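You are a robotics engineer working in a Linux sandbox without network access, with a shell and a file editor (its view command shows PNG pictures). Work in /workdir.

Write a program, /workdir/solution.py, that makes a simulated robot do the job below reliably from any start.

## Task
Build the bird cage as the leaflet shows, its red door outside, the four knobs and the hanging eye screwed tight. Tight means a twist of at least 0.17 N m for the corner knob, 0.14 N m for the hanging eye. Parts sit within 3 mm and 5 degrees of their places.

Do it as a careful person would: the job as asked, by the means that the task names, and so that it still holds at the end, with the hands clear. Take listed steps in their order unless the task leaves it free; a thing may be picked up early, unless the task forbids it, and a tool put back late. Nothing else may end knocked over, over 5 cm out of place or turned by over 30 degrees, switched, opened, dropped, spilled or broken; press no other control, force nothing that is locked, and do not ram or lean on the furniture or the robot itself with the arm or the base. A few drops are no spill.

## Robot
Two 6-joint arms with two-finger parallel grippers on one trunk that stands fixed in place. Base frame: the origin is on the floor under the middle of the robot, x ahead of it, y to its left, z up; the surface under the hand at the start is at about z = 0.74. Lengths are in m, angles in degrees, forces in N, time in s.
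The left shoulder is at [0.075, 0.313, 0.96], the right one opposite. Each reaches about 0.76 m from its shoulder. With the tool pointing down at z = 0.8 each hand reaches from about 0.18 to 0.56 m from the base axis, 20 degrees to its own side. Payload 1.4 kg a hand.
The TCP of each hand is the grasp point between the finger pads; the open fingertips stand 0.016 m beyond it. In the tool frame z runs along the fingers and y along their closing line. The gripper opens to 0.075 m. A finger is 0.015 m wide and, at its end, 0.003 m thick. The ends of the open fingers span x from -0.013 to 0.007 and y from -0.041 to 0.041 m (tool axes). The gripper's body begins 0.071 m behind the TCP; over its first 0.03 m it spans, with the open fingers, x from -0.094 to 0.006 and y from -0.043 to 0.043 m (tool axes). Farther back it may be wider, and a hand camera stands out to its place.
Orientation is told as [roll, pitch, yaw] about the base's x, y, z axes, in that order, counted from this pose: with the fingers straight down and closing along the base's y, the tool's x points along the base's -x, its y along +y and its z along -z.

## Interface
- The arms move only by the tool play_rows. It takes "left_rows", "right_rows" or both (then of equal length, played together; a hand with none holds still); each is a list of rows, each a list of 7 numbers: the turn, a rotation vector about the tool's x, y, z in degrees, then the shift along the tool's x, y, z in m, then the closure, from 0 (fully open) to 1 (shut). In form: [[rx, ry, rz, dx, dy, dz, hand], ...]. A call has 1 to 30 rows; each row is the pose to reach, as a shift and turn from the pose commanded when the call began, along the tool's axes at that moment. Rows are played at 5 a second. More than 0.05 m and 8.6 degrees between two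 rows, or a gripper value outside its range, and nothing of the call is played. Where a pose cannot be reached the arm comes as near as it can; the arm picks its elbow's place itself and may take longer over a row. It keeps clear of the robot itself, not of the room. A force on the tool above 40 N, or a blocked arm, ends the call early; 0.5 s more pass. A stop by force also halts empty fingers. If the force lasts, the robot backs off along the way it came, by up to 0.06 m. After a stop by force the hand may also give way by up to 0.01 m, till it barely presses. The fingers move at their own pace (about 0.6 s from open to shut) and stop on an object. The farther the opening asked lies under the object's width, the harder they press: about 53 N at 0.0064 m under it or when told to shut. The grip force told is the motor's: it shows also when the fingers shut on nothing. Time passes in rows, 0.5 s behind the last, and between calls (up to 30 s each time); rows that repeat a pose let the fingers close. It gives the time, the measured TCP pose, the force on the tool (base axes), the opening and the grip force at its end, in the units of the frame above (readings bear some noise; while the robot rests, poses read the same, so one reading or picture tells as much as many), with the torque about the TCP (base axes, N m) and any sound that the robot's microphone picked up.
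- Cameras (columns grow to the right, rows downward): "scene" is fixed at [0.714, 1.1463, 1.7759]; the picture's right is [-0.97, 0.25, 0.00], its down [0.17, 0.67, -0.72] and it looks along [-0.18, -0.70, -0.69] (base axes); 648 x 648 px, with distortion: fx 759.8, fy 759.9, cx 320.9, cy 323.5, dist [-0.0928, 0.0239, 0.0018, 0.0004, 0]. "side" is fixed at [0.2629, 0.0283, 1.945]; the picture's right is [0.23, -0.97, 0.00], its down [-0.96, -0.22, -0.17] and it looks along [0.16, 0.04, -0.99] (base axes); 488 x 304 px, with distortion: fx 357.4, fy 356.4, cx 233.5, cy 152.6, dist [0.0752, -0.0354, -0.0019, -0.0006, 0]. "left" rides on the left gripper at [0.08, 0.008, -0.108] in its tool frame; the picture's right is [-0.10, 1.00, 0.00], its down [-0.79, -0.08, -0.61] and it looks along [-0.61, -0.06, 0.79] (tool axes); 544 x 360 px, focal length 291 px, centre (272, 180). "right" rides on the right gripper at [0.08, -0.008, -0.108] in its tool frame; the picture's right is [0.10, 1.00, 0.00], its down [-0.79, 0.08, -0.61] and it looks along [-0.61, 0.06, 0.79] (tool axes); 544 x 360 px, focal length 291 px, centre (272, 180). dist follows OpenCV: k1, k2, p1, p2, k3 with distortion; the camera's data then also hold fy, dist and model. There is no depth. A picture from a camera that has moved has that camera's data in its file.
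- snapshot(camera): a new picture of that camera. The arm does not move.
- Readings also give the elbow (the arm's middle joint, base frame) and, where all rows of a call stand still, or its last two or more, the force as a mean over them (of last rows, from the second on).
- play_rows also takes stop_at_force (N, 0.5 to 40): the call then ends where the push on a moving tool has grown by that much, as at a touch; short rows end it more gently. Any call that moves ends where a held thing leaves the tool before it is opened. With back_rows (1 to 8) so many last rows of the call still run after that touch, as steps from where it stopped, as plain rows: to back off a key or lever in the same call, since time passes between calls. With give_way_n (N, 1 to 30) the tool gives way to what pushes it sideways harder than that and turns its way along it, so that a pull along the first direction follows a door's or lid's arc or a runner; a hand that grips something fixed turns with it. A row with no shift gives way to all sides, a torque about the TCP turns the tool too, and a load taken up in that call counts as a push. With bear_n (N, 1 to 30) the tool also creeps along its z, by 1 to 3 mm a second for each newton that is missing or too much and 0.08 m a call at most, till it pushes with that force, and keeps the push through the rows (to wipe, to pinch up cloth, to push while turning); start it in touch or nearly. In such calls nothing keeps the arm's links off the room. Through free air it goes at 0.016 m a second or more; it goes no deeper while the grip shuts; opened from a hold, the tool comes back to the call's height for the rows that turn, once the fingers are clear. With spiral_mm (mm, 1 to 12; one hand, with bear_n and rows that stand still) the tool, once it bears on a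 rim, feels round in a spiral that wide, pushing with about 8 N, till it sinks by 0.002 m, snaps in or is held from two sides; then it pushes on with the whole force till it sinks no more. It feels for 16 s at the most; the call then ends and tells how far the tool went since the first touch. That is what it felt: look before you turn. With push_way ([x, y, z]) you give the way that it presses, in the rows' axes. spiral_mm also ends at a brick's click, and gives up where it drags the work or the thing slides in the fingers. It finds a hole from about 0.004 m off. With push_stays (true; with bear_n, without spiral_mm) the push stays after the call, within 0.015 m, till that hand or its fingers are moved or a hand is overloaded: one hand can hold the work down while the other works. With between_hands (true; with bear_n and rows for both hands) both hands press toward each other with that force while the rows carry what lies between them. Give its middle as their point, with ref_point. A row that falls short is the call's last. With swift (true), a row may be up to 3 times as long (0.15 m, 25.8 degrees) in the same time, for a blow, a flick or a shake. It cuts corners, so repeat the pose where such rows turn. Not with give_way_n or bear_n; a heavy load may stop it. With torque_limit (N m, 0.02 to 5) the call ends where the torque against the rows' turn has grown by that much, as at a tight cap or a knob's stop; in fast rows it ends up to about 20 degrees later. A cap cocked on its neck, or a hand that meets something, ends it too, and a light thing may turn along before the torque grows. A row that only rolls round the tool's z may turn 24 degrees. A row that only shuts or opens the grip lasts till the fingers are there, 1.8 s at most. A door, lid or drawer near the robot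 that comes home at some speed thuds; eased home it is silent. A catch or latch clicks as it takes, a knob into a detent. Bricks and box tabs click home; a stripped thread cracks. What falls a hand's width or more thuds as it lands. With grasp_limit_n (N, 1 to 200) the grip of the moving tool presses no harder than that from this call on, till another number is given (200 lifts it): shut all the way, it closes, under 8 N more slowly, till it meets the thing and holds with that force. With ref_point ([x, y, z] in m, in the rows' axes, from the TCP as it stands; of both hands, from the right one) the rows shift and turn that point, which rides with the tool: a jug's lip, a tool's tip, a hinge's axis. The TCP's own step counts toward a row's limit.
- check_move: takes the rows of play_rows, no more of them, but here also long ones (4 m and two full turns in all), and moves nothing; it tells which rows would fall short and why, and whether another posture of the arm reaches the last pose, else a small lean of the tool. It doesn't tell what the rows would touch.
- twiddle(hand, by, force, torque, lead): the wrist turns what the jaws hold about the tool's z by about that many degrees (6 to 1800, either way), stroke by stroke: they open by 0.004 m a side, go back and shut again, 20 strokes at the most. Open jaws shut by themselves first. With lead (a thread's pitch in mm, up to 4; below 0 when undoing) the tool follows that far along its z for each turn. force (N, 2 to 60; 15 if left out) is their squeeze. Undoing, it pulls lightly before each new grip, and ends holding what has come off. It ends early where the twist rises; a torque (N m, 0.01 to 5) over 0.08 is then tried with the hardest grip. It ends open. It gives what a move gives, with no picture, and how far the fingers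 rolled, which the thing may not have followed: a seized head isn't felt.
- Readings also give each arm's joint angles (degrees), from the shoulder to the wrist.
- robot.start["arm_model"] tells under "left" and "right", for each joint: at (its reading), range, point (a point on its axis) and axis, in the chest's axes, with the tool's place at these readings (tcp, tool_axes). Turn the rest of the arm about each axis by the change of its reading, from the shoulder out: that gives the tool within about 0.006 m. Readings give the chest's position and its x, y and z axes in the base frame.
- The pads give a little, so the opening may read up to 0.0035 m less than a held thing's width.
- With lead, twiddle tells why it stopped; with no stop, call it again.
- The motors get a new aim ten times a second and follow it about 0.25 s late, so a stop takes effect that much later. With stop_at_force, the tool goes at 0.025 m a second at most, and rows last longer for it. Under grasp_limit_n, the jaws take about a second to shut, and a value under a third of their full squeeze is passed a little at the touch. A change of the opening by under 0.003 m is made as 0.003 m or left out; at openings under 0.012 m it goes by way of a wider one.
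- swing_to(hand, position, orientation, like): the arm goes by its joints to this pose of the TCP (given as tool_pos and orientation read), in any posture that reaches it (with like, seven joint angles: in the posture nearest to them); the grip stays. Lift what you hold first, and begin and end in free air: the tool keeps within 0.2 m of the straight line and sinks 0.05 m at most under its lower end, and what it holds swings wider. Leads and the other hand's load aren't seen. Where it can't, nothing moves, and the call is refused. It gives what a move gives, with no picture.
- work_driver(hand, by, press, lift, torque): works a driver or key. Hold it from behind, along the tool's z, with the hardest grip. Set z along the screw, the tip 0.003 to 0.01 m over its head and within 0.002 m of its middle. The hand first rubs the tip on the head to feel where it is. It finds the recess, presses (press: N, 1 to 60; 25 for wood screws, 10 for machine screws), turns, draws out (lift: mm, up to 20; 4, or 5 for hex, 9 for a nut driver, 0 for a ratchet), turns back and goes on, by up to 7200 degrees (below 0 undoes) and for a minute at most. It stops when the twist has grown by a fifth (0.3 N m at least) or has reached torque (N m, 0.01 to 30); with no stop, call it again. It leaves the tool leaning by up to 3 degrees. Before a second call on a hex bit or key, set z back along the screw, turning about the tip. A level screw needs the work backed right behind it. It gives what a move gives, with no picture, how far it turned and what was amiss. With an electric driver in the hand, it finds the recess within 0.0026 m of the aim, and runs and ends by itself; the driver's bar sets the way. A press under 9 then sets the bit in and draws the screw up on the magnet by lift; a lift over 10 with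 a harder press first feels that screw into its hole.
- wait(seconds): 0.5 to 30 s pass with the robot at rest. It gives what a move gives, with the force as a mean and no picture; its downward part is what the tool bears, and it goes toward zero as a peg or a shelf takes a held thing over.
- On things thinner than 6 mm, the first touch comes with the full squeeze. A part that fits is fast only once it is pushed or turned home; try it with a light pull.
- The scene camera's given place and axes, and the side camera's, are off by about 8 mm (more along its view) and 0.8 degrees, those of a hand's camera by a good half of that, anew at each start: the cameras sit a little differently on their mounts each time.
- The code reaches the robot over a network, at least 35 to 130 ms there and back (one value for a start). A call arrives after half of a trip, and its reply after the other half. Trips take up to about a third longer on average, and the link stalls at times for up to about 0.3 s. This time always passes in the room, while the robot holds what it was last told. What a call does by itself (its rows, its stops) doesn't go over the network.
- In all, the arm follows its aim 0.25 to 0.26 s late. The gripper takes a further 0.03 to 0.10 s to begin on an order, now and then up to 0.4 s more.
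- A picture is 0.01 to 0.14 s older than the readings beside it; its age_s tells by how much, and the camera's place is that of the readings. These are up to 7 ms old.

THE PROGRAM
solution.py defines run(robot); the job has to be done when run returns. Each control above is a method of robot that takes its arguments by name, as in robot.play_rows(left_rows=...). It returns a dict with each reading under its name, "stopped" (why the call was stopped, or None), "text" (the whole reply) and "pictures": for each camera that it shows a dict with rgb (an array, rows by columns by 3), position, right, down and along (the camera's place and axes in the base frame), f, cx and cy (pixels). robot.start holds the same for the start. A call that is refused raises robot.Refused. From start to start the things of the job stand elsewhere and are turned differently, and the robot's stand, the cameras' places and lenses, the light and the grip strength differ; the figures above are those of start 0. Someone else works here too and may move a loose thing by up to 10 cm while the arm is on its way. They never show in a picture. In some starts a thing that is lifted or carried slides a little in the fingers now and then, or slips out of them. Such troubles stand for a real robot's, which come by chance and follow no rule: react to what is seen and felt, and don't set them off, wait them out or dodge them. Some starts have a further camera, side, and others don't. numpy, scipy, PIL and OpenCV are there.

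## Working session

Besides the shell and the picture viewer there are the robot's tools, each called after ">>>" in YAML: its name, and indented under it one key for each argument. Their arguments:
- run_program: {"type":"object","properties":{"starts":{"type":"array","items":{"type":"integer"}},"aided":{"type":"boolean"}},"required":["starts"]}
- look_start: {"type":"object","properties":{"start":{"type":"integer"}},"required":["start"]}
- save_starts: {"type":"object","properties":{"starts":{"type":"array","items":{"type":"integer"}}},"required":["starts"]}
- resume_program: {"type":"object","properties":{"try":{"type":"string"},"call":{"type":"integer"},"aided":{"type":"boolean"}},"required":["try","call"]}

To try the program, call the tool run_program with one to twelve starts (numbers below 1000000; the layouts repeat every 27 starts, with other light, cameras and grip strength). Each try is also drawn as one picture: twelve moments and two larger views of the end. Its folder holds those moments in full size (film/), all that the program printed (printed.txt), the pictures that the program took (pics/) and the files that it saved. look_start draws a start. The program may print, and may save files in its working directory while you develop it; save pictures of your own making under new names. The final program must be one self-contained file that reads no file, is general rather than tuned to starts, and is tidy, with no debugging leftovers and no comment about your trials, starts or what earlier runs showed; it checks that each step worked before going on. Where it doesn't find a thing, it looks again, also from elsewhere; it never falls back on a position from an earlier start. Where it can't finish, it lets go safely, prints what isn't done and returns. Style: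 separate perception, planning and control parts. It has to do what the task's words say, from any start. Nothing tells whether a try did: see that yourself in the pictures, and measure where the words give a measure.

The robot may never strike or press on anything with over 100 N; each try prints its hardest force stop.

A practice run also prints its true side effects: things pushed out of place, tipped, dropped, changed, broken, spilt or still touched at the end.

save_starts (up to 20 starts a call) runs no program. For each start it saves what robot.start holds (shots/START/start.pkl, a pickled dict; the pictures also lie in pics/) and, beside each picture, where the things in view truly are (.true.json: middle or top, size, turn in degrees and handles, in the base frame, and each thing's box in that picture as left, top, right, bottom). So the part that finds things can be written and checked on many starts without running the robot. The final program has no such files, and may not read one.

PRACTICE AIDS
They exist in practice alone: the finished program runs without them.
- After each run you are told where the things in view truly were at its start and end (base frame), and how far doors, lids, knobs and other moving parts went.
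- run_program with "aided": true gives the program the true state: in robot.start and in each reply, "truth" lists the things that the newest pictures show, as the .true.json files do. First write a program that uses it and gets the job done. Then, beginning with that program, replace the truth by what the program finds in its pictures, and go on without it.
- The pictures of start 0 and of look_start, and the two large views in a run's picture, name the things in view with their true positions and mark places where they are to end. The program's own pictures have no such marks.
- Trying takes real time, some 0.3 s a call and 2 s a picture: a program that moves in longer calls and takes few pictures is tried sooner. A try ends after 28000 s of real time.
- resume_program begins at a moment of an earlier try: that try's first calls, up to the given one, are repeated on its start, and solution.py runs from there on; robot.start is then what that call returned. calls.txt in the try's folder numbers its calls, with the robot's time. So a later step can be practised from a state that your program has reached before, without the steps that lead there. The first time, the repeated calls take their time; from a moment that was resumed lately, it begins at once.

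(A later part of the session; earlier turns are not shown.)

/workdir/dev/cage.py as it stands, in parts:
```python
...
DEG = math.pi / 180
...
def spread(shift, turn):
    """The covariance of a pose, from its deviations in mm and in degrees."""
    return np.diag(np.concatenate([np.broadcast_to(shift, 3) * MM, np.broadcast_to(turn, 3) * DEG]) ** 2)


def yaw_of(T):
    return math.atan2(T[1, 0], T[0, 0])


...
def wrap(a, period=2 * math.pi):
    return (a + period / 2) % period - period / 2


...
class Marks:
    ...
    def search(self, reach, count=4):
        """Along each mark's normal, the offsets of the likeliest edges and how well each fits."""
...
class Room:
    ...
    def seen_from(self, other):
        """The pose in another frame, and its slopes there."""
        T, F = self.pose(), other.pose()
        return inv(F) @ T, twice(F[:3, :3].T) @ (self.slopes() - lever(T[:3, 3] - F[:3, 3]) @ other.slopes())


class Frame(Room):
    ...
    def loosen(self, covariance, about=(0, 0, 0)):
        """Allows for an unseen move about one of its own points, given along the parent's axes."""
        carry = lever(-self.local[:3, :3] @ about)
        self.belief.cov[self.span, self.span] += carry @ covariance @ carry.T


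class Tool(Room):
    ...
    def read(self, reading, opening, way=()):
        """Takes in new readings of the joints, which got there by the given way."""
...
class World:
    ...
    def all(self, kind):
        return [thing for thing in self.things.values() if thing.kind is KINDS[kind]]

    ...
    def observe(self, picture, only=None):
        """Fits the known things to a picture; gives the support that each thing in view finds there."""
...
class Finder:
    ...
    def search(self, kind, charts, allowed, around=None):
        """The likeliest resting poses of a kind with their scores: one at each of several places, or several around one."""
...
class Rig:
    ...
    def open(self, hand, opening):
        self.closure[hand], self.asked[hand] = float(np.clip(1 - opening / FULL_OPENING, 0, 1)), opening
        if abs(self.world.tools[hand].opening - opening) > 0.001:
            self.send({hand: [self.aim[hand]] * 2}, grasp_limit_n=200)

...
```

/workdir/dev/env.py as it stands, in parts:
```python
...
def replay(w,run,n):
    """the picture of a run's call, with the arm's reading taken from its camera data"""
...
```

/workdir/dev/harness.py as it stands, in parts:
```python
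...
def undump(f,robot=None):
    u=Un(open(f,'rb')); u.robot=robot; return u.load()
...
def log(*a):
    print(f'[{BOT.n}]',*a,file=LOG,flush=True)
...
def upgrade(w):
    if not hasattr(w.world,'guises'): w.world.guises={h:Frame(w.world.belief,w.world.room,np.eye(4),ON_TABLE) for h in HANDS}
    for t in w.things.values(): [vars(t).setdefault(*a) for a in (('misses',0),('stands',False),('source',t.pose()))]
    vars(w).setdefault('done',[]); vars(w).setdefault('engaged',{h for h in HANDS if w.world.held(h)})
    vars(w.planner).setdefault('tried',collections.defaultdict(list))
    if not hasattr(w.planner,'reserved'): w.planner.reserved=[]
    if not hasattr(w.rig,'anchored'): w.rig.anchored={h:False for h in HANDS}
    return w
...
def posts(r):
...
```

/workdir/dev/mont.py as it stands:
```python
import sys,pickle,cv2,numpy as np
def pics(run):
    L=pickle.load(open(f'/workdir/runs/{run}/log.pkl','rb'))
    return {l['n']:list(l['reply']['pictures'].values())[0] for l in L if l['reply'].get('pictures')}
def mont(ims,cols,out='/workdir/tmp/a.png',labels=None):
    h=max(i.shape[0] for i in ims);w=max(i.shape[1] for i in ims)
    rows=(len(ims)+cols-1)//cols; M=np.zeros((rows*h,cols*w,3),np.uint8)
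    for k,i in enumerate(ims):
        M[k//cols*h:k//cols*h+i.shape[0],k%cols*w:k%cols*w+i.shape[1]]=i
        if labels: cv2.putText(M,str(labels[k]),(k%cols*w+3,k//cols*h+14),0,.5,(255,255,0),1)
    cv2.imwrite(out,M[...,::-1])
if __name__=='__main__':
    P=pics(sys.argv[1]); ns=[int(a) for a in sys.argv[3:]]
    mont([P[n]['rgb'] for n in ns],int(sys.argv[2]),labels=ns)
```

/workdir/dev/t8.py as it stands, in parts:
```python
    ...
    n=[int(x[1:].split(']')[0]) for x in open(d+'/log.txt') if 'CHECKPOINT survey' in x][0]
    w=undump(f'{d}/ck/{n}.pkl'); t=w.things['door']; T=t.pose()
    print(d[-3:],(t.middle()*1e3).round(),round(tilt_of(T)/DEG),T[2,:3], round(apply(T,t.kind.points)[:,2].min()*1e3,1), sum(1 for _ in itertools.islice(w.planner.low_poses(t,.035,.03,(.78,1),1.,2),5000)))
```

```bash
cd /workdir; for s in 260 261 263 262; do echo == $s; grep -E "POSTS|route (post|short|long|doorway|door|roof|knob|eye)" runs/046_start$s/log.txt | cut -c1-60 | awk '{printf "%s; ", $0}' | sed 's/route //g' | cut -c1-2600; echo; done
```

```text
== 260
[50] knob 1 18 NONE; [50] knob 1 9.3 r[-2,-8,5]p45>table; [68] knob 3 4.5 r[0,0,9]p53>table; [322] post 1 1.9 r[0,0,125]p45>seat; [347] POSTS [None, None, None, 0] -109.0; [356] post 2 2.0 r[0,0,125]p60>seat; [382] POSTS [None, 1, None, 0] -109.0; [392] post 3 0.7 l[0,0,125]p45>seat; [418] POSTS [None, 1, 0, 0] -109.0; [425] post 4 0.5 l[0,0,105]p45>seat; [452] POSTS [2, 1, 0, 0] -109.0; [459] short 1 -2.2 l[0,0,144]p30>seat; [486] POSTS [1, 2, 0, 0] -109.0; [492] short 2 9.4 l[-58,0,77]p49>air r[17,0,144]p60>se; [529] POSTS [1, 2, 0, 1] -109.0; [537] doorway 3.2 l[0,0,104]p15>rack; [554] long 2.6 l[0,0,104]p60>seat; [573] POSTS [1, 1, 0, 1] -109.0; [576] POSTS [1, -1, 0, 1] -109.0; [578] POSTS [1, -2, 0, 0] -109.0; [584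] doorway 7.5 l[0,0,104]p39>air r[0,0,144]p45>seat; [622] POSTS [1, -2, 1, 0] -109.0; [625] POSTS [1, -2, 4, 0] -109.0; [631] door 7.5 l[0,0,56]p52>air r[0,-14,59]p0>seat; [658] door 8.6 l[0,0,56]p38>air r[0,-14,59]p0>seat; [671] door 8.2 l[0,0,56]p54>air r[0,-14,59]p0>seat; [684] door 18.4 l[0,0,56]p62>air r[0,-14,59]p72>air l[; [697] door 18.2 l[0,0,56]p87>air r[0,0,5]p46>air l[0,0; [739] door 5.9 l[0,0,56]p89>air r[0,-14,59]p0>seat; [754] door 6.2 l[0,0,56]p69>air r[0,-14,59]p0>seat; [767] door 6.2 l[0,0,56]p95>air r[0,-14,59]p0>seat; [782] door 5.4 l[0,0,56]p83>air r[0,-14,59]p0>seat; [795] door 5.3 l[0,0,56]p77>air r[0,-14,59]p0>seat; [808] door 8.2 l[0,0,56]p88>air r[0,0,14]p13>table; 

== 261
[59] knob 1 3.4 r[0,0,9]p51>table; [73] knob 1 18 NONE; [73] knob 1 inf NONE; [73] knob 1 inf NONE; [73] knob 1 4.8 r[0,0,9]p39>table; [80] knob 2 18 NONE; [80] knob 2 8.3 r[1,-10,8]p46>table; [97] knob 3 18 NONE; [97] knob 3 10.8 l[8,0,13]p49>table; [110] knob 3 18 NONE; [110] knob 3 12.9 l[9,0,11]p49>table; [336] post 1 1.9 r[0,0,125]p60>seat; [362] POSTS [None, None, None, 1] -108.0; [369] post 2 2.1 r[0,0,125]p60>seat; [401] POSTS [None, -3, None, 1] -108.0; [411] post 3 0.7 l[0,0,125]p45>seat; [437] POSTS [None, -3, 1, 1] -108.0; [444] post 4 0.5 l[0,0,105]p45>seat; [467] POSTS [-1, -3, 1, 1] -108.0; [474] short 1 -1.8 l[0,0,144]p30>seat; [501] POSTS [0, -1, 1, 1] -108.0; [507] short 2 8.3 l[-58,0,77]p47>air r[17,0,144]p45>se; [545] POSTS [0, -1, 1, 0] -108.0; [548] POSTS [0, -1, 1, -1] -108.0; [550] POSTS [0, -1, 0, -1] -108.0; [556] doorway 3.3 l[0,0,104]p15>rack; [573] long 2.6 l[0,0,104]p60>seat; [595] POSTS [0, -1, 0, 0] -108.0; [596] POSTS [0, -2, 0, 0] -108.0; [603] doorway 7.8 l[0,0,104]p106>air r[0,0,144]p60>sea; [636] POSTS [-1, -2, 0, 0] -108.0; [640] POSTS [-1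, -2, 2, 0] -108.0; [641] POSTS [-1, -2, 5, 0] -108.0; [647] door inf NONE; [652] door inf NONE; [653] door 18 NONE; [653] door 8.9 l[0,0,43]p37>table; [676] door 8.7 l[-21,0,33]p57>air r[0,-14,59]p15>seat; [721] roof 2.8 r[0,0,60]p45>seat; [761] knob 3 6.9 l[0,0,9]p45>seat; [805] POSTS [0, -1, 6, 1] -109.0; [819] POSTS [-1, -2, 5, 0] -108.0; [822] POSTS [0, -1, 6, 1] -109.0; [829] POSTS [-1, -2, 5, 0] -108.0; [831] POSTS [0, -1, 6, 1] -109.0; [840] POSTS [-1, -2, 5, 0] -108.0; [843] POSTS [0, -1, 6, 1] -109.0; [859] POSTS [0, -1, 5, 1] -109.0; [912] knob 2 3.0 r[0,0,9]p75>seat; [952] POSTS [0, -2, 5, 1] -109.0; [956] POSTS [0, -1, 5, 1] -109.0; [995] knob 1 1.6 r[0,0,9]p15>seat; [1024] POSTS [0, -2, 4, 1] -109.0; [1094] knob 4 2.4 l[0,0,9]p75>seat; [1117] POSTS [0, -1, 5, 1] -109.0; [1177] eye 3.5 r[0,0,5]p90>seat; 

== 263
[56] knob 1 18 NONE; [56] knob 1 8.7 l[0,-1,14]p43>table; [74] knob 2 4.2 r[0,0,9]p19>table; [91] knob 3 3.1 r[0,0,9]p46>table; [106] knob 4 14.0 l[0,0,9]p60>air r[0,0,9]p6>table; [154] roof 3.7 r[0,0,60]p45>table; [368] post 1 1.2 r[0,0,105]p45>seat; [393] POSTS [None, None, None, 1] -110.0; [400] post 2 1.6 l[0,0,105]p45>seat; [424] POSTS [None, -1, None, 1] -110.0; [434] post 3 0.7 l[0,0,125]p45>seat; [458] POSTS [None, -1, 1, 1] -110.0; [465] post 4 0.6 l[0,0,125]p45>seat; [490] POSTS [0, -1, 1, 1] -110.0; [497] short 1 -2.2 l[0,0,144]p45>seat; [519] POSTS [-1, -1, 1, 1] -110.0; [521] POSTS [0, -1, 1, 1] -110.0; [522] POSTS [-1, -1, 1, 1] -110.0; [523] POSTS [0, 0, 1, 1] -110.0; [524] POSTS [0, 2, 1, 1] -110.0; [530] short 2 2.9 l[-17,0,144]p45>seat; [552] POSTS [0, 2, 0, 1] -110.0; [557] POSTS [0, 2, -1, 1] -110.0; [563] doorway 3.0 l[0,0,104]p15>rack; [580] long 2.5 l[0,0,104]p60>seat; [597] POSTS [0, 1, -1, 1] -110.0; [600] POSTS [0, 0, -1, 1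] -110.0; [602] POSTS [0, 0, -1, 4] -110.0; [610] doorway 7.6 l[0,0,104]p71>air r[0,0,144]p45>seat; [648] POSTS [0, 0, 0, 4] -110.0; [650] POSTS [-1, 0, 3, 4] -110.0; [656] door 7.2 l[0,0,56]p82>air r[0,-14,59]p0>seat; [692] POSTS [-1, 0, 4, 4] -110.0; [703] roof 3.1 r[0,0,60]p45>seat; [776] knob 4 1.5 r[0,0,9]p15>seat; [872] knob 2 2.4 r[0,0,9]p45>seat; [920] POSTS [-1, 0, 4, 3] -110.0; [934] POSTS [-1, 0, 3, 3] -110.0; [952] POSTS [-1, 0, 4, 3] -110.0; [956] POSTS [-1, -1, 4, 3] -110.0; [957] POSTS [-1, -1, 3, 3] -110.0; [962] POSTS [-1, -1, 4, 3] -110.0; [965] POSTS [-1, -1, 3, 3] -110.0; [966] POSTS [-1, -1, 4, 3] -110.0; [970] knob 3 1.8 r[0,0,9]p15>seat; [992] POSTS [-1, -1, 3, 3] -110.0; [1064] knob 1 2.4 l[0,0,9]p75>seat; [1090] POSTS [-1, 0, 4, 3] -110.0; [1136] POSTS [-1, 0, 4, 4] -110.0; [1149] eye 2.8 r[0,0,5]p75>seat; 

== 262
[55] knob 1 2.1 r[0,0,9]p25>table; [71] knob 2 18 NONE; [71] knob 2 7.3 l[-2,0,10]p36>table; [88] knob 3 18 NONE; [88] knob 3 7.1 r[0,-4,8]p33>table; [109] knob 3 18 NONE; [109] knob 3 7.2 r[0,-4,8]p1>table; [116] knob 4 18 NONE; [116] knob 4 8.2 r[-1,-1,11]p46>table; [144] knob 4 18 NONE; [144] knob 4 9.8 r[-8,-5,7]p28>table; [157] knob 4 18 NONE; [157] knob 4 6.7 r[-8,-5,7]p26>table; [358] post 1 1.9 r[0,0,125]p60>seat; [386] POSTS [None, None, None, 0] -108.0; [393] post 2 2.1 r[0,0,125]p60>seat; [420] POSTS [None, 1, None, 0] -108.0; [424] POSTS [None, 2, None, 0] -108.0; [430] post 3 0.7 l[0,0,125]p45>seat; [456] POSTS [None, 2, -1, 0] -108.0; [463] post 4 0.5 l[0,0,105]p45>seat; [486] POSTS [0, 2, -1, 0] -108.0; [493] short 1 -1.4 l[0,0,144]p30>seat; [519] POSTS [-1, 2, -1, 0] -108.0; [522] POSTS [-1, 3, -1, 0] -108.0; [528] short 2 8.5 l[-59,0,110]p113>air r[0,0,144]p45>s; [566] POSTS [-1, 3, -1, -1] -108.0; [567] POSTS [-1, 3,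 0, -2] -108.0; [573] doorway 3.4 l[0,0,104]p15>rack; [590] long 2.7 l[0,0,104]p60>seat; [612] POSTS [-1, 1, 0, -2] -108.0; [613] POSTS [-1, 0, 0, 1] -108.0; [614] POSTS [-1, -1, 0, 1] -108.0; [620] doorway 7.9 l[0,0,104]p39>air r[0,0,144]p30>seat; [661] POSTS [-2, -1, 1, 1] -108.0; [667] door inf NONE; [672] door 3.5 l[21,0,55]p71>air; [684] door 13.1 l[21,0,55]p63>table l[0,0,56]p84>air r; [735] roof 2.8 r[0,0,60]p45>seat; [768] knob 2 3.2 l[0,0,9]p75>seat; [862] POSTS [-3, -1, 1, 1] -108.0; [866] POSTS [-2, 0, 1, 2] -109.0; [869] POSTS [-2, 0, 2, 2] -109.0; [878] POSTS [-2, 0, 1, 2] -109.0; [880] POSTS [-2, 0, 2, 2] -109.0; [883] POSTS [-2, 0, 1, 2] -109.0; [894] POSTS [-2, -1, 1, 2] -109.0; [903] knob 4 3.6 r[0,0,9]p90>seat; [932] POSTS [-3, -1, 1, 2] -109.0; [952] POSTS [-3, -1, 1, 1] -109.0; [1006] knob 1 1.4 r[0,0,9]p15>seat; [1107] knob 3 3.2 r[0,0,9]p90>seat; [1154] POSTS [-3, -1, 1, 2] -109.0; [1191] eye 2.8 r[0,0,5]p75>seat; [1215] POSTS [-3, -1, 1, 1] -109.0; 
```

```bash
cd /workdir; for d in runs/046*; do echo "$(basename $d): $(grep TROUBLE $d/log.txt | sed 's/TROUBLE the//' | cut -c1-70 | tr '\n' ';' | cut -c1-900)"; done
```

```text
046_start243: [122] re is no way to set the tray aside ;[126] re is no way to set the tray aside ;[127] re is no way to set the tray aside ;[128] re is no way to set the tray aside ;[129] re is no way to set the tray aside ;[619] re is no way to bring the door to its place ;[632]  door does not sit in the fingers as planned ;[641]  left arm cannot reach ;[1044] re is no way to bring the knob 4 to its place ;[1149] re is no way to bring the eye to its place ;[1261]  eye does not go in ;
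046_start252: [53]  right arm was stopped: it would meet the robot ;[58]  right arm was stopped: it would meet the robot ;[78] re is no way to set the knob 2 aside ;[81] re is no way to set the knob 2 aside ;[82] re is no way to set the knob 2 aside ;[169]  right arm was stopped: stopped in row 7 (right hand): the held ;[270]  left arm was stopped: it would meet the robot ;[285]  left arm was stopped: it would meet the robot ;[297]  left arm was stopped: it would meet the robot ;[314]  left arm was stopped: it would meet the robot ;[320]  left arm was stopped: it would meet the robot ;[326]  left arm was stopped: it would meet the robot ;[332]  left arm was stopped: it would meet the robot ;[338]  left arm was stopped: it would meet the robot ;[344]  left arm was stopped: it would meet the robot ;[350]  left arm was stopped: it would meet the robot ;
046_start254: [64] re is no way to set the knob 1 aside ;[65] re is no way to set the knob 1 aside ;[66] re is no way to set the knob 1 aside ;[84] re is no way to set the knob 3 aside ;[87] re is no way to set the knob 3 aside ;[88] re is no way to set the knob 3 aside ;[110]  right hand missed the eye ;[133] re is no way to set the tray aside ;[135] re is no way to set the tray aside ;[214]  left hand missed the knob 1 ;[236]  knob 1 is not as it was thought to be ;[1161] re is no way to bring the knob 1 to its place ;[1182] re is no way to bring the knob 1 to its place ;
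046_start256: [87] re is no way to set the knob 3 aside ;[89] re is no way to set the knob 3 aside ;[90] re is no way to set the knob 3 aside ;[103]  left arm was stopped: stopped in row 21 (left hand): the held t;[140] re is no way to set the door aside ;[153]  door does not sit in the fingers as planned ;[213]  knob 3 does not sit in the fingers as planned ;[599]  left hand does not get to the short 2 ;[610]  left hand does not get to the short 2 ;[620]  left hand does not get to the short 2 ;[632]  left hand missed the short 2 ;[1358]  eye does not go in ;
046_start260: [653]  right hand missed the door ;[667]  right hand missed the door ;[680]  right hand missed the door ;[693]  right hand missed the door ;[735]  right hand missed the door ;[749]  right hand missed the door ;[763]  right hand missed the door ;[777]  right hand missed the door ;[791]  right hand missed the door ;[804]  right hand missed the door ;
046_start261: [71]  knob 1 has turned in the fingers ;[104]  left hand does not get to the knob 3 ;[647] re is no way to bring the door to its place ;[652] re is no way to bring the door to its place ;[661]  left hand missed the door ;
046_start262: [97]  knob 3 does not sit in the fingers as planned ;[125]  right hand missed the knob 4 ;[155]  knob 4 does not sit in the fingers as planned ;[667] re is no way to bring the door to its place ;
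046_start263: [1247]  eye is not as it was thought to be ;
046_start264: [635] re is no way to bring the door to its place ;[639] re is no way to bring the door to its place ;[1244]  eye does not go in ;
046_start265: [1047] re is no way to bring the knob 3 to its place ;
046_start266: [56]  knob 1 is not as it was thought to be ;[88]  knob 2 does not sit in the fingers as planned ;[254]  left arm was stopped: it would meet the robot ;
046_start269: [78]  left hand missed the knob 2 ;[136] re is no way to set the tray aside ;[140] re is no way to set the tray aside ;[619] re is no way to bring the door to its place ;[633]  door does not sit in the fingers as planned ;[734]  knob 4 is not as it was thought to be ;[1261]  eye is not as it was thought to be ;
```

```bash
cd /workdir; for s in 261:628:646 263:640:655 260:614:630; do IFS=: read a b c <<<$s; echo == $a; awk -F'[][]' -v b=$b -v c=$c '$2>=b && $2<=c' runs/046_start$a/log.txt | cut -c1-170; done; sed -n '/^#636/,/^#646/p' runs/046_start261/trace.txt | cut -c1-260; cat dev/harness.py | sed -n 1,200p | grep -n "POSTS" -B12 -A3
```

```text
== 261
[628]     right 0.48 ERR [-0.9  0.2 -0.3] tilt e0.7 t1 yaw e-0.4 t-1 true [  1.6 -76.2 288. ]
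[628] hold [0.1 -0.3 1.7 | 0.3 -0.6 -0.0]
[628] CHECKPOINT over 1492s 1496r 200c 369M 253m
[628] views 108 [0.49 0.49 0.51 0.52 0.52]
[631]     left 0.46 ERR [ 0.8  0.5 -0.4] tilt e1.5 t1 yaw e-0.2 t-1 true [  1.6 -76.2 288. ]
[631] top [4.3 -1.8 188.9 | -0.2 -1.5 -0.2] [-0.08 -0.37 -0.3  -0.21 -0.13 -0.09]
[632] hover [1.0 0.4 167.7 | 0.1 -0.1 0.2]
[632] views 95 [0.42 0.42 0.43 0.43 0.44]
[634]     left 0.46 ERR [1.4 0.6 0.1] tilt e0.1 t0 yaw e0.2 t0 true [  0.1 -74.6 266. ]
[635]     right 0.44 ERR [1.1 1.4 0.5] tilt e0.1 t0 yaw e0.2 t0 true [  0.4 -75.6 266. ]
[635]   doubt 0.4
[635]   seen [1.4 -0.1 167.8 | -0.1 0.0 0.2]
[636] POSTS [-1, -2, 0, 0] -108.0
[636] down [0.6 -0.0 146.3 | 0.2 -0.1 -0.0]
[637]     left 0.42 ERR [ 1.3  1.3 -0.1] tilt e0.0 t0 yaw e0.1 t0 true [ -0.6 -75.9 245. ]
[638]     right 0.41 ERR [1.2 1.2 0.3] tilt e0.1 t0 yaw e0.2 t0 true [ -0.6 -75.9 245. ]
[638]   seen [0.5 -0.5 146.6 | -0.0 0.1 0.2]
[639] stage 138 [-0.2 0.4 138.3 | 0.1 0.3 -0.2]
[640] POSTS [-1, -2, 2, 0] -108.0
[640] stage 122 [-0.0 -0.4 121.1 | 0.1 0.2 -0.1]
[641] POSTS [-1, -2, 5, 0] -108.0
[641] bottom [-1.3 1.2 -0.3 | 0.5 0.5 -0.2] [-0.9, -1.6, 3.1]
[642]     left 0.33 ERR [ 1.3  0.7 -0.8] tilt e0.5 t0 yaw e-0.4 t-1 true [ -1.8 -75.3  99. ]
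[643]     right -1 ERR [ 1.1  0.6 -0.5] tilt e0.5 t0 yaw e-0.4 t-1 true [ -1.8 -75.3  99. ]
[643]   seen [-1.2 -0.1 -0.1 | 0.3 0.4 -0.4]
== 263
[643]     left 0.42 ERR [-1.2  1.6  0. ] tilt e0.4 t0 yaw e-0.0 t0 true [  2.4 -76.8 261. ]
[644]     right 0.41 ERR [-1.2  1.5  0. ] tilt e0.4 t0 yaw e-0.0 t0 true [  2.4 -76.8 261. ]
[644]   doubt 0.4
[644]   seen [1.7 -1.3 162.3 | -0.1 -0.4 -0.0]
[645] down [0.9 -0.5 145.6 | -0.0 -0.2 0.1]
[646]     left 0.47 ERR [-0.6  1.9 -0.1] tilt e0.1 t0 yaw e0.1 t0 true [  1.1 -76.2 244. ]
[647]     right 0.39 ERR [-0.6  1.7  0.4] tilt e0.2 t0 yaw e0.0 t0 true [  1.1 -76.2 244. ]
[647]   seen [0.7 -0.2 145.7 | 0.1 -0.2 0.0]
[648] POSTS [0, 0, 0, 4] -110.0
[648] stage 138 [0.6 0.0 138.6 | 0.1 -0.1 0.0]
[649] stage 122 [0.6 -0.4 123.0 | 0.0 -0.2 0.0]
[650] POSTS [-1, 0, 3, 4] -110.0
[650] bottom [-0.6 -0.8 -0.4 | -0.0 -0.0 0.0] [1.7, 0.1, 3.0]
[651]     left 0.3 ERR [-1.4  1.  -1.1] tilt e0.6 t0 yaw e-0.0 t0 true [ -0.1 -75.6  99. ]
[652]     right -1 ERR [-1.5  0.7 -0.8] tilt e0.5 t0 yaw e-0.1 t0 true [ -0.1 -75.6  99. ]
[652]   seen [-2.3 -0.6 -0.5 | 0.1 0.5 -0.1]
== 260
[614] hover [2.5 -3.2 161.5 | -0.4 -0.9 0.5]
[614] views 96 [0.43 0.44 0.45 0.45 0.46]
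[618]     left 0.46 ERR [0.1 1.7 1. ] tilt e1.0 t1 yaw e0.6 t0 true [  1.7 -78.7 259. ]
[619]     right 0.31 ERR [0.1 1.8 0.9] tilt e1.0 t1 yaw e0.6 t0 true [  1.7 -78.7 259. ]
[619]   doubt 0.38
[619]   seen [3.0 -3.3 161.2 | -0.4 -0.9 0.6]
[620] down [0.5 -0.2 146.2 | -0.2 -0.0 -0.3]
[621]     left 0.49 ERR [0.3 2.  0.4] tilt e0.3 t0 yaw e-0.1 t0 true [  0.7 -75.9 244. ]
[622] POSTS [1, -2, 1, 0] -109.0
[622]     right 0.32 ERR [0.3 1.9 0.4] tilt e0.2 t0 yaw e-0.1 t0 true [  0.7 -75.9 244. ]
[622]   seen [1.2 -0.1 145.7 | -0.2 -0.1 -0.1]
[623] stage 138 [1.0 0.6 137.8 | 0.2 -0.1 -0.4]
[624] stage 122 [0.7 0.2 122.6 | 0.2 0.0 -0.3]
[625] POSTS [1, -2, 4, 0] -109.0
[625] bottom [-1.1 0.1 0.3 | 0.3 0.3 -0.3] [1.5, -0.1, 3.1]
[626]     left 0.36 ERR [-0.1  1.7  0.3] tilt e0.2 t0 yaw e-0.4 t0 true [ -0.2 -76.2  98. ]
[627]    retry 1 doorway 0.14 0.45
[627]     right 0.45 ERR [-0.5  1.3  0.4] tilt e0.7 t0 yaw e0.3 t0 true [ -0.2 -76.2  98. ]
[627]   seen [-1.6 -0.8 -0.3 | -0.1 0.7 0.3]
#636 play_rows {'right_rows': 16}
clock: 1514.6
left_tool_pos: [0.2708, 0.0737, 1.0774]
left_orientation: [23.6, 29.3, -165.7]
left_contact_force: [0.0, -1.3, -1.2]
left_wrist_torque: [-0.01, -0.04, 0.04]
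left_opening: 0.0319
left_grip_force: 0.1
left_joint angles: [65.9, -21.7, 0.0, 114.7, 56.5, 111.9, -112.2]
left_elbow: [0.0281, 0.3711, 1.205]
right_tool_pos: [0.3295, 0.032, 1.0693]
right_orientation: [-3.8, -63.1, 75.2]
right_contact_force: [3.5, 1.5, 2.3]
right_wrist_torque: [-0.08, 0.0, 0.02]
right_opening: 0.005
right_grip_force: 57.4
right_joint angles: [43.0, -5.9, 0.0, 110.2, 15.5, 65.3, -15.4]
right_elbow: [0.055, -0.305, 1.223]
right joints allow a turn about the tool's z of: [130.0, -100.0]
chest position: [-0.0, 0.0002, 0.9601]
chest axes: [[1.0, 0.0, 0.0], [0.0, 1.0, 0.0], [0.0, 0.0, 1.0]]
#637 snapshot {'camera': 'left'}

#638 snapshot {'camera': 'right'}

#639 play_rows {'right_rows': 5}
clock: 1516.8
left_tool_pos: [0.2708, 0.0737, 1.0775]
left_orientation: [23.6, 29.3, -165.7]
left_contact_force: [0.6, -1.2, -0.7]
left_wrist_torque: [-0.05, -0.05, 0.05]
left_opening: 0.0319
left_grip_force: 0.0
left_joint angles: [65.9, -21.7, 0.0, 114.7, 56.5, 111.9, -112.2]
left_elbow: [0.0281, 0.3711, 1.205]
right_tool_pos: [0.33, 0.0321, 1.061]
right_orientation: [-4.0, -63.3, 75.0]
right_contact_force: [0.6, -0.2, 1.0]
right_wrist_torque: [-0.05, 0.03, 0.04]
right_opening: 0.005
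right_grip_force: 56.7
right_joint angles: [43.1, -6.0, 0.0, 112.4, 13.1, 65.7, -15.1]
right_elbow: [0.0541, -0.3049, 1.2231]
right joints allow a turn about the tool's z of: [130.0, -100.0]
chest position: [-0.0, 0.0002, 0.9601]
chest axes: [[1.0, 0.0, 0.0], [0.0, 1.0, 0.0], [0.0, 0.0, 1.0]]
#640 play_rows {'right_rows': 7}
clock: 1518.8
left_tool_pos: [0.2708, 0.0737, 1.0775]
left_orientation: [23.6, 29.3, -165.7]
left_contact_force: [0.2, -1.0, -1.2]
left_wrist_torque: [-0.03, -0.05, 0.06]
left_opening: 0.0319
left_grip_force: 0.1
left_joint angles: [65.9, -21.7, 0.0, 114.7, 56.5, 111.9, -112.2]
left_elbow: [0.0281, 0.3711, 1.205]
right_tool_pos: [0.3292, 0.0327, 1.0436]
right_orientation: [-3.8, -63.2, 74.9]
right_contact_force: [0.7, -0.6, 1.1]
right_wrist_torque: [0.0, 0.01, 0.03]
right_opening: 0.005
right_grip_force: 56.9
right_joint angles: [43.3, -5.7, 0.0, 115.9, 9.4, 65.8, -15.0]
right_elbow: [0.0558, -0.304, 1.2232]
right joints allow a turn about the tool's z of: [130.0, -100.0]
chest position: [-0.0, 0.0002, 0.9601]
chest axes: [[1.0, 0.0, 0.0], [0.0, 1.0, 0.0], [0.0, 0.0, 1.0]]
#641 play_rows {'right_rows': 26}
clock: 1524.7
left_tool_pos: [0.2709, 0.0739, 1.0777]
left_orientation: [23.7, 29.3, -165.7]
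left_contact_force: [0.1, -1.6, -0.2]
left_wrist_torque: [-0.04, -0.02, 0.02]
left_opening: 0.0319
left_grip_force: 0.0
left_joint angles: [65.9, -21.8, 0.0, 114.7, 56.5, 111.9, -112.2]
left_elbow: [0.0281, 0.3711, 1.205]
right_tool_pos: [0.3284, 0.0338, 0.9224]
right_orientation: [-4.6, -63.6, 75.5]
right_contact_force: [-0.9, -1.6, 3.1]
right_wrist_torque: [-0.26, 0.09, -0.06]
right_opening: 0.005
right_grip_force: 57.2
right_joint angles: [43.5, 4.8, 0.0, 135.9, -21.7, 66.2, -14.9]
right_elbow: [0.0901, -0.2711, 1.223]
right joints allow a turn about the tool's z of: [130.0, -100.0]
chest position: [-0.0, 0.0002, 0.9601]
chest axes: [[1.0, 0.0, 0.0], [0.0, 1.0, 0.0], [0.0, 0.0, 1.0]]
#642 snapshot {'camera': 'left'}

#643 snapshot {'camera': 'right'}

#644 play_rows {'grasp_limit_n': 200, 'right_rows': 2}
clock: 1526.4
left_tool_pos: [0.2709, 0.074, 1.0777]
left_orientation: [23.7, 29.3, -165.7]
left_contact_force: [-0.4, -0.3, -0.7]
left_mean force: [-0.5, -0.78, -0.76]
left_wrist_torque: [-0.05, -0.03, 0.05]
left_opening: 0.0319
left_grip_force: 0.1
left_joint angles: [65.8, -21.8, 0.0, 114.7, 56.5, 111.9, -112.2]
left_elbow: [0.0281, 0.3711, 1.205]
right_tool_pos: [0.3284, 0.0339, 0.9212]
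right_orientation: [-4.4, -63.4, 75.3]
right_contact_force: [-0.3, -1.7, 1.7]
right_mean force: [-1.22, -1.24, 1.41]
right_wrist_torque: [-0.02, 0.01, -0.12]
right_opening: 0.03
right_grip_force: 0.1
right_joint angles: [43.6, 4.9, 0.0, 135.9, -21.7, 66.1, -14.9]
right_elbow: [0.091, -0.2711, 1.223]
right joints allow a turn about the tool's z of: [130.0, -100.0]
chest position: [-0.0, 0.0002, 0.9601]
chest axes: [[1.0, 0.0, 0.0], [0.0, 1.0, 0.0], [0.0, 0.0, 1.0]]
#645 play_rows {'right_rows': 6}
clock: 1528.2
left_tool_pos: [0.2709, 0.074, 1.0778]
left_orientation: [23.7, 29.3, -165.7]
left_contact_force: [-0.6, -0.3, 0.6]
left_wrist_torque: [-0.05, -0.05, 0.03]
left_opening: 0.0319
left_grip_force: 0.0
left_joint angles: [65.8, -21.8, 0.0, 114.6, 56.5, 111.9, -112.2]
left_elbow: [0.0281, 0.3711, 1.205]
right_tool_pos: [0.3168, -0.0089, 0.9453]
right_orientation: [-4.6, -63.3, 74.9]
right_contact_force: [2.7, 2.6, -0.9]
right_wrist_torque: [0.04, 0.03, -0.09]
right_opening: 0.03
right_grip_force: 0.0
right_joint angles: [39.0, -6.9, 0.0, 140.6, -13.5, 62.8, -17.2]
right_elbow: [0.0509, -0.3069, 1.222]
right joints allow a turn about the tool's z of: [140.0, -100.0]
chest position: [-0.0, 0.0002, 0.9601]
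chest axes: [[1.0, 0.0, 0.0], [0.0, 1.0, 0.0], [0.0, 0.0, 1.0]]
#646 snapshot {'camera': 'left'}
112-    w=next((f.frame.f_locals['self'] for f in inspect.stack(0) if isinstance(f.frame.f_locals.get('self'),Worker)),None)
113-    held=[x.name.split()[0] for x in w.world.known() if isinstance(x.parent,Tool)] if w else []
114-    if any(f.function=='place_base' for f in inspect.stack(0)): return
115-    for o in t:
116-        k=NAMES.get(o['name']); c=np.array(o['centre'])
117-        if not k or k in held: continue
118-        old=SEEN.setdefault(k,[]); d=min((np.linalg.norm(c-p) for p in old),default=0)
119-        if d>.0025 and w and w.planner.surveyed:
120-            e=min((np.linalg.norm(c-x.middle()) for x in w.world.all(k) if x.known),default=9)
121-            if e>.012 or k=='base': log('MOVED',k,c*1000,o['yaw'],o['tilt'],'from estimate',round(e*1000))
122-        if d>.0025 or not old: old.append(c)
123-
124:POSTS={}
125-def posts(r):
126-    t=r.get('truth')
127-    if not t: return
128-    t=t['things'] if isinstance(t,dict) else t
129-    for o in t:
130-        if NAMES.get(o['name'])=='base': TRUE['base']=o
131:    b=TRUE.get('base'); old=dict(POSTS)
132-    if not b or not any(NAMES.get(o['name'])=='base' for o in t): return
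133-    for o in t:
134-        if NAMES.get(o['name'])=='post':
135-            yb=b['yaw']*DEG; yb+=round(wrap(CAGE_YAW-yb)/math.pi)*math.pi
136-            rel=rot_z(-yb)@(np.array(o['centre'])-b['centre'])
137:            if np.abs(np.abs(rel)-(.1,.07,.003)).max()<.004: POSTS[(int(rel[0]>0),int(rel[1]>0))]=round(wrap(o['yaw']*DEG-yb,math.pi/2)/DEG)
138:    if POSTS!=old: log('POSTS',[POSTS.get(k) for k in((0,0),(0,1),(1,0),(1,1))],b['yaw'])
```

```bash
cd /workdir; cat src/i_ctrl.py
```

```text
# ---------------------------------------------------------------------------- control

FRICTION_LAG = np.array([0.22, 0.5, 0.4, 0.25, 0.33, 0.28]) * DEG


def eased(count):
    """Shares of a way for so many rows, starting and ending slowly."""
    share = np.arange(1, count + 1) / count
    return share * share * (3 - 2 * share)


def ramped(count):
    """Shares of a way for so many rows, even but for the first and the last."""
    steps = np.minimum(np.minimum(np.arange(count), np.arange(count)[::-1]) + 1, 2.5)
    return np.cumsum(steps) / steps.sum()


def paced(start, end, pace):
    """Poses for rows along a straight line, at about pace metres a row."""
    step = gap(end, start)
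    length = max(np.linalg.norm(step[:3]), 0.3 * np.linalg.norm(step[3:]))
    return np.array([nudge(start, step * share) for share in eased(int(1.5 * length / pace) + 3)])


def strides(poses):
    """The shifts and the angles from each pose to the next."""
    steps = np.array([gap(U, T) for T, U in zip(poses, poses[1:])])
    return np.linalg.norm(steps[:, :3], axis=1), np.linalg.norm(steps[:, 3:], axis=1)


def resampled(start, rows, times):
    """Rows at broken numbers, counted from a start."""
    return np.column_stack([np.interp(times, np.arange(len(column)), column) for column in np.vstack([start, rows]).T])


class Rig:
    """Drives the robot's arms to true joint angles, and keeps the world's tools up to date."""

    def __init__(self, robot, world):
        self.robot, self.world = robot, world
        self.nominal = {hand: Kinematics(hand) for hand in HANDS}
        self.aim, self.anchored, self.heading = {}, {}, {hand: np.zeros(6) for hand in HANDS}
        self.closure = {hand: max(1 - robot.start[f"{hand}_opening"] / FULL_OPENING, 0.0) for hand in HANDS}
        self.asked = {hand: FULL_OPENING for hand in HANDS}
        self.note(robot.start)

    def note(self, reply, ways=None):
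        self.reply = {name: value for name, value in reply.items() if name != "pictures"}
        for hand, tool in self.world.tools.items():
            R = Rotation.from_euler("xyz", reply[f"{hand}_orientation"], degrees=True).as_matrix() @ TOOL_DOWN
            reading = self.nominal[hand].inverse(pose(reply[f"{hand}_tool_pos"], R))
            if np.isnan(reading).any():
                reading = np.delete(reply[f"{hand}_joint angles"], 2) * DEG
            tool.read(reading, reply[f"{hand}_opening"], (ways or {}).get(hand, ()))

    def snapshot(self, camera):
        return self.world.take(camera, self.robot.snapshot(camera=camera)["pictures"][camera])

    def rest(self):
        self.note(self.robot.wait(seconds=0.5))

    def anchor(self, hand):
        """Makes the pose that is commanded a known one: that at which the hand stands."""
        self.aim[hand], self.anchored[hand] = self.world.tools[hand].reading, True
        T = self.nominal[hand].forward(self.aim[hand])
        angles = Rotation.from_matrix(T[:3, :3] @ TOOL_DOWN).as_euler("xyz", degrees=True)
        try:
            self.note(self.robot.swing_to(hand=hand, position=T[:3, 3].tolist(), orientation=angles.tolist()))
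        except self.robot.Refused:
            pass

    def send(self, aims, ways=None, **options):
        """Plays one call of rows through joint readings, given by hand; tells why it was stopped, if it was."""
        for hand, q in aims.items():
            steps = inv(self.nominal[hand].forward(self.aim[hand])) @ self.nominal[hand].forward(np.array(q))
            options[f"{hand}_rows"] = [[*(rotvec(step[:3, :3]) / DEG).tolist(), *step[:3, 3].tolist(), float(self.closure[hand])]
                                       for step in steps]
        try:
            reply = self.robot.play_rows(**options)
        except self.robot.Refused as refusal:
            self.anchored |= {hand: False for hand in aims}
            return str(refusal)
        self.note(reply, ways)
        stopped = reply["stopped"]
        for hand, q in aims.items():
            reading = self.world.tools[hand].reading
            self.aim[hand] = reading if reply["stopped"] else q[-1]
            if any(name.startswith(f"{hand} hand out of reach") for name in reply):
                self.anchored[hand] = False
                if travel(reading, self.aim[hand]) > 0.02:
                    self.anchor(hand)
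                    stopped = "it would meet the robot"
        return stopped

    def lead(self, hand, q, trim):
        """For rows of true joint angles, what the joints are to read and the aims that lead them there against their friction."""
        tool = self.world.tools[hand]
        headings, lashes = [self.heading[hand]], [tool.lash]
        for step in np.diff(np.vstack([tool.joints(), q]), axis=0):
            headings.append(np.clip(headings[-1] + step / (0.2 * DEG), -1, 1))
            lashes.append(np.clip(lashes[-1] + step / (0.3 * DEG), -1, 1))
        readings, self.heading[hand] = tool.readings_at(q, np.array(lashes[1:])), headings[-1]
        return readings, np.clip(readings + FRICTION_LAG * headings[1:] + trim, LIMITS[:, 0] + 0.2 * DEG, LIMITS[:, 1] - 0.2 * DEG)

    def cuts(self, hand, aims):
        """Into how many rows each step from one aim to the next has to be cut."""
        shifts, angles = strides(self.nominal[hand].forward(np.vstack([self.aim[hand], aims])))
        return np.ceil(np.maximum(shifts / 0.046, angles / (8.2 * DEG)) + 1e-6)

    def follow(self, rows, trim=0.0, pause=0, **options):
        """Goes through rows of true joint angles, given by hand, after some rows of pause; tells why it was stopped, if it was."""
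        if np.isnan(list(rows.values())).any():
            raise Trouble(f"the {' or '.join(rows)} arm cannot reach")
        led = {hand: self.lead(hand, q, trim) for hand, q in rows.items()}
        cuts = np.max([self.cuts(hand, aims) for hand, (_, aims) in led.items()], 0)
        times = np.concatenate([np.zeros(pause)] + [k + np.arange(1, count + 1) / count for k, count in enumerate(cuts)])
        led = {hand: (resampled(self.world.tools[hand].reading, ways, times), resampled(self.aim[hand], aims, times))
               for hand, (ways, aims) in led.items()}
        for first in range(0, len(times), 30):
            ways, aims = ({hand: pair[k][first:first + 30] for hand, pair in led.items()} for k in (0, 1))
            stopped = self.send(aims, ways, **options)
            if stopped:
                self.heading |= {hand: np.zeros(6) for hand in rows}
                return stopped
        return None

    def rows(self, hand, corners, pace):
        """Joint angles for rows along straight legs in joint space, at about pace metres a row."""
        arm, rows = self.world.tools[hand].arm, []
        for a, b in zip(corners, corners[1:]):
            shifts, angles = strides(arm.forward(np.linspace(a, b, 9)))
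            length = max(8 * shifts.max(), 0.3 * 8 * angles.max(), 0.35 * np.abs(b - a).max())
            rows.append(a + (b - a) * eased(int(1.5 * length / pace) + 3)[:, None])
        return np.vstack(rows + [corners[-1:]])

    def line(self, hand, start, end, pace):
        """Joint angles for rows along a straight line of the tool."""
        return self.world.tools[hand].arm.inverse(paced(start, end, pace))

    def bear(self, holds, start, end, pace):
        """Moves a thing that both hands hold from one pose to another."""
        way = paced(start, end, pace)
        stopped = self.follow({hand: self.world.tools[hand].arm.inverse(way @ grasp.tool) for hand, grasp in holds})
        if stopped:
            raise Trouble(f"the arms were stopped: {stopped}")

    def move(self, hand, q, trim=0.0):
        stopped = self.follow({hand: q}, trim)
        if stopped:
            raise Trouble(f"the {hand} arm was stopped: {stopped}")

    def travel(self, hand, corners):
        """Goes along a path through free air."""
        tool = self.world.tools[hand]
        if not self.anchored[hand] or np.abs(self.aim[hand] - tool.reading).max() > 2 * DEG and not self.world.held(hand):
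            log("ANCHOR", hand, (self.aim[hand] - tool.reading) / DEG)
            self.anchor(hand)
        self.move(hand, self.rows(hand, corners, 0.036))

    def glide(self, hand, end, pace=0.012, trim=0.0):
        """Moves the tool straight to a pose."""
        self.move(hand, self.line(hand, self.world.tools[hand].pose(), end, pace), trim)

    def swoop(self, hand, top, hover, end, trim):
        """Comes straight from one pose through a second to a third, each joint moving, so that its lag repeats."""
        arm = self.world.tools[hand].arm
        q, stroke = self.line(hand, top, end, 0.006), arm.inverse(hover) - arm.inverse(top)
        way = np.where(stroke > -0.3 * DEG, 1, -1)
        share = np.linalg.norm(arm.forward(q)[:, :3, 3] - top[:3, 3], axis=1) / np.linalg.norm(gap(hover, top)[:3])
        q -= np.outer(np.maximum(1 - share / 0.8, 0), way * np.maximum(2.2 * FRICTION_LAG + 0.2 * DEG - way * stroke, 0))
        back = self.line(hand, self.world.tools[hand].pose(), arm.forward(q[0]), 0.014)
        self.move(hand, np.vstack([back, q[:1], q]), trim)

    def miss(self, hand, T, most=0.01):
        """By how much the joints fall short of those for the pose T, as far as that amounts to a given distance."""
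        tool = self.world.tools[hand]
        return (tool.arm.inverse(T) - tool.joints()) * most / max(most, np.linalg.norm(gap(T, tool.pose())[:3]))

    def sag(self, hand):
        """By how much more than their friction accounts for the joints trail their aims."""
        return self.aim[hand] - self.world.tools[hand].reading - FRICTION_LAG * self.heading[hand]

    def stroke(self, hand, opening, force, poses, trim, **options):
        """Opens or shuts the fingers and then takes the tool through poses; tells why it was stopped, if it was."""
        self.closure[hand] = max(1 - opening / FULL_OPENING, 0.0)
        return self.follow({hand: self.world.tools[hand].arm.inverse(np.array(poses))}, trim, 2, grasp_limit_n=force, **options)

    def open(self, hand, opening):
        self.closure[hand], self.asked[hand] = float(np.clip(1 - opening / FULL_OPENING, 0, 1)), opening
        if abs(self.world.tools[hand].opening - opening) > 0.001:
            self.send({hand: [self.aim[hand]] * 2}, grasp_limit_n=200)

    def shut(self, hand, force):
        """Shuts the fingers, and gives the opening at which they stop."""
        self.closure[hand] = 1.0
        self.send({hand: [self.aim[hand]] * 3}, grasp_limit_n=200 if force > 50 else force)
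        return self.world.tools[hand].opening
```

```bash
cd /workdir/dev; cat > t2.py <<'E'
from env import *
import re
cage.log=lambda *a:None; cage.mm=mm; cage.show=show; cage.tru=lambda *a:''
E=[]
for d in sorted(glob.glob('/workdir/runs/046*')):
    run=d.split('/')[-1]; L=open(d+'/log.txt').read().split('\n'); true=None; out=[]
    calls=[int(x[1:].split()[0]) for x in open(d+'/trace.txt') if x[0]=='#' and ' snapshot ' in x]; k=0
    for l in L:
        m=re.search(r'POSTS (\[.*\])',l)
        if m: true=eval(m.group(1))
        m=re.match(r'\[(\d+)\] CHECKPOINT (long|doorway)',l)
        if m and (k:=k+1)>1:
            n=int(m.group(1)); w=upgrade(undump(f'{d}/ck/{n}.pkl')); posts=sorted(w.world.all('post'),key=lambda t:(t.local[0,3]>0,t.local[1,3]>0))
            if posts[0].parent is not w.things['base'] or w.things[m.group(2)].parent is not w.things['base']: continue
            yaws=lambda:np.array([wrap(yaw_of(t.local),math.pi/2)/DEG for t in posts])
            before=yaws()
            for t in posts: t.loosen(spread(0,(0,0,3)))
            sup=[]
            for c in [c for c in calls if c<=n][-2:]: s=w.world.observe(replay(w,run,c)); sup.append([round(s.get(t,-1),1) for t in posts])
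            sd=np.array([math.sqrt((lambda s:s@w.world.belief.cov@s)(t.seen_from(w.things['base'])[1][5]))/DEG for t in posts])
            print(run[-3:],m.group(2)[:4],true,before.round(),yaws().round(1),sd.round(1)); E+=[(a-b,s) for a,b,s in zip(yaws(),true,sd)]
E=np.array(E); 
for lo,hi in((0,.5),(.5,1),(1,2),(2,9)): m=(E[:,1]>lo)&(E[:,1]<=hi); print(lo,m.sum(),np.sqrt(np.mean(E[m,0]**2)))
E
python t2.py
```

```text
243 long [0, -2, -2, 2] [ 1. -1. -1.  1.] [ 0.8 -1.7 -0.6  5.2] [3.  1.7 0.6 1. ]
243 door [-1, -2, -2, 2] [ 1. -1. -1.  1.] [-0.1 -3.8  1.8  0.9] [0.6 1.3 0.7 3. ]
254 long [0, 0, 1, -1] [ 1. -1.  0.  1.] [5.8 3.  2.8 2.1] [1.9 1.  1.8 0.9]
254 door [0, 0, 2, -1] [ 1. -1.  0.  1.] [ 0.8 -2.9  0.8  1.5] [0.8 0.9 1.4 3. ]
256 long [-1, 0, -2, -1] [ 0. -1. -1.  2.] [ 0.1  4.1 -2.   3.5] [3.  1.5 1.2 1.3]
256 door [-1, 0, -1, -1] [ 0. -1. -1.  2.] [-1.8 -0.9  1.3  2.3] [1.2 0.8 1.4 3. ]
260 long [1, -2, 0, 0] [ 2. -0. -0. -1.] [ 2.  -0.5  0.2  1.2] [3.  1.3 1.  0.7]
260 door [1, -2, 4, 0] [ 2. -0. -0. -1.] [ 0.7 -2.8  4.4 -0.6] [1.1 1.2 0.5 3. ]
261 long [0, -2, 0, 0] [ 1. -2.  1.  1.] [ 0.6 -0.4 -0.   1.7] [3.  0.9 0.8 1. ]
261 door [-1, -2, 5, 0] [ 0. -2.  1.  1.] [0.1 1.3 2.  1.2] [0.7 1.6 1.3 1.2]
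262 long [-1, -1, 0, 1] [-1.  1.  0.  0.] [-1.1  1.9 -3.7 -0.1] [3.  1.2 1.  1.3]
262 door [-2, -1, 1, 1] [-1.  0.  0.  0.] [-5.   1.6  1.8  1.8] [0.9 1.4 0.5 1.3]
263 long [0, 0, -1, 4] [ 1. -0.  1.  1.] [ 0.6  2.4 -1.8  4.3] [3.  1.  1.2 0.8]
263 door [-1, 0, 3, 4] [ 1. -0.  1.  1.] [-1.8 -0.8  3.6  0.7] [1.1 1.3 0.8 3. ]
264 long [0, 2, 0, -1] [ 1. -3. -0.  0.] [ 1.  -0.7 -2.2 -0.5] [3.  1.2 1.  1.1]
264 door [0, 2, 1, -1] [ 1. -3. -0.  0.] [ 0.5 -1.9  0.5  0.3] [1.2 1.4 0.4 3. ]
265 long [-1, -1, 1, 0] [-0. -1. -2.  2.] [-0.5 -1.3 -1.5  3.3] [2.8 1.  0.8 1. ]
265 door [-2, -1, 1, 0] [-0. -1. -2.  1.] [-1.6  2.4 -1.1  1.5] [0.7 1.2 1.  3. ]
266 long [-1, 0, 2, 1] [ 1. -0.  0.  1.] [ 1.3 -1.  -0.3  1.5] [3.  1.4 1.  1.4]
266 door [-1, 0, 2, 1] [ 1. -0.  1.  1.] [-0.4 -0.6  4.1  1.3] [1.2 1.6 1.2 3. ]
269 long [0, 0, -3, -1] [ 1. -0. -1.  1.] [ 1.4  2.8 -2.7  2.5] [3.  1.  1.  0.7]
269 door [-2, 0, 2, -1] [ 1. -0. -1.  1.] [-1.6 -6.   2.2  0.5] [1.1 1.9 0.5 3. ]
0 3 0.3761056523761125
0.5 23 2.170645583397718
1 43 2.3816761640309276
2 19 1.5809011711733756
```

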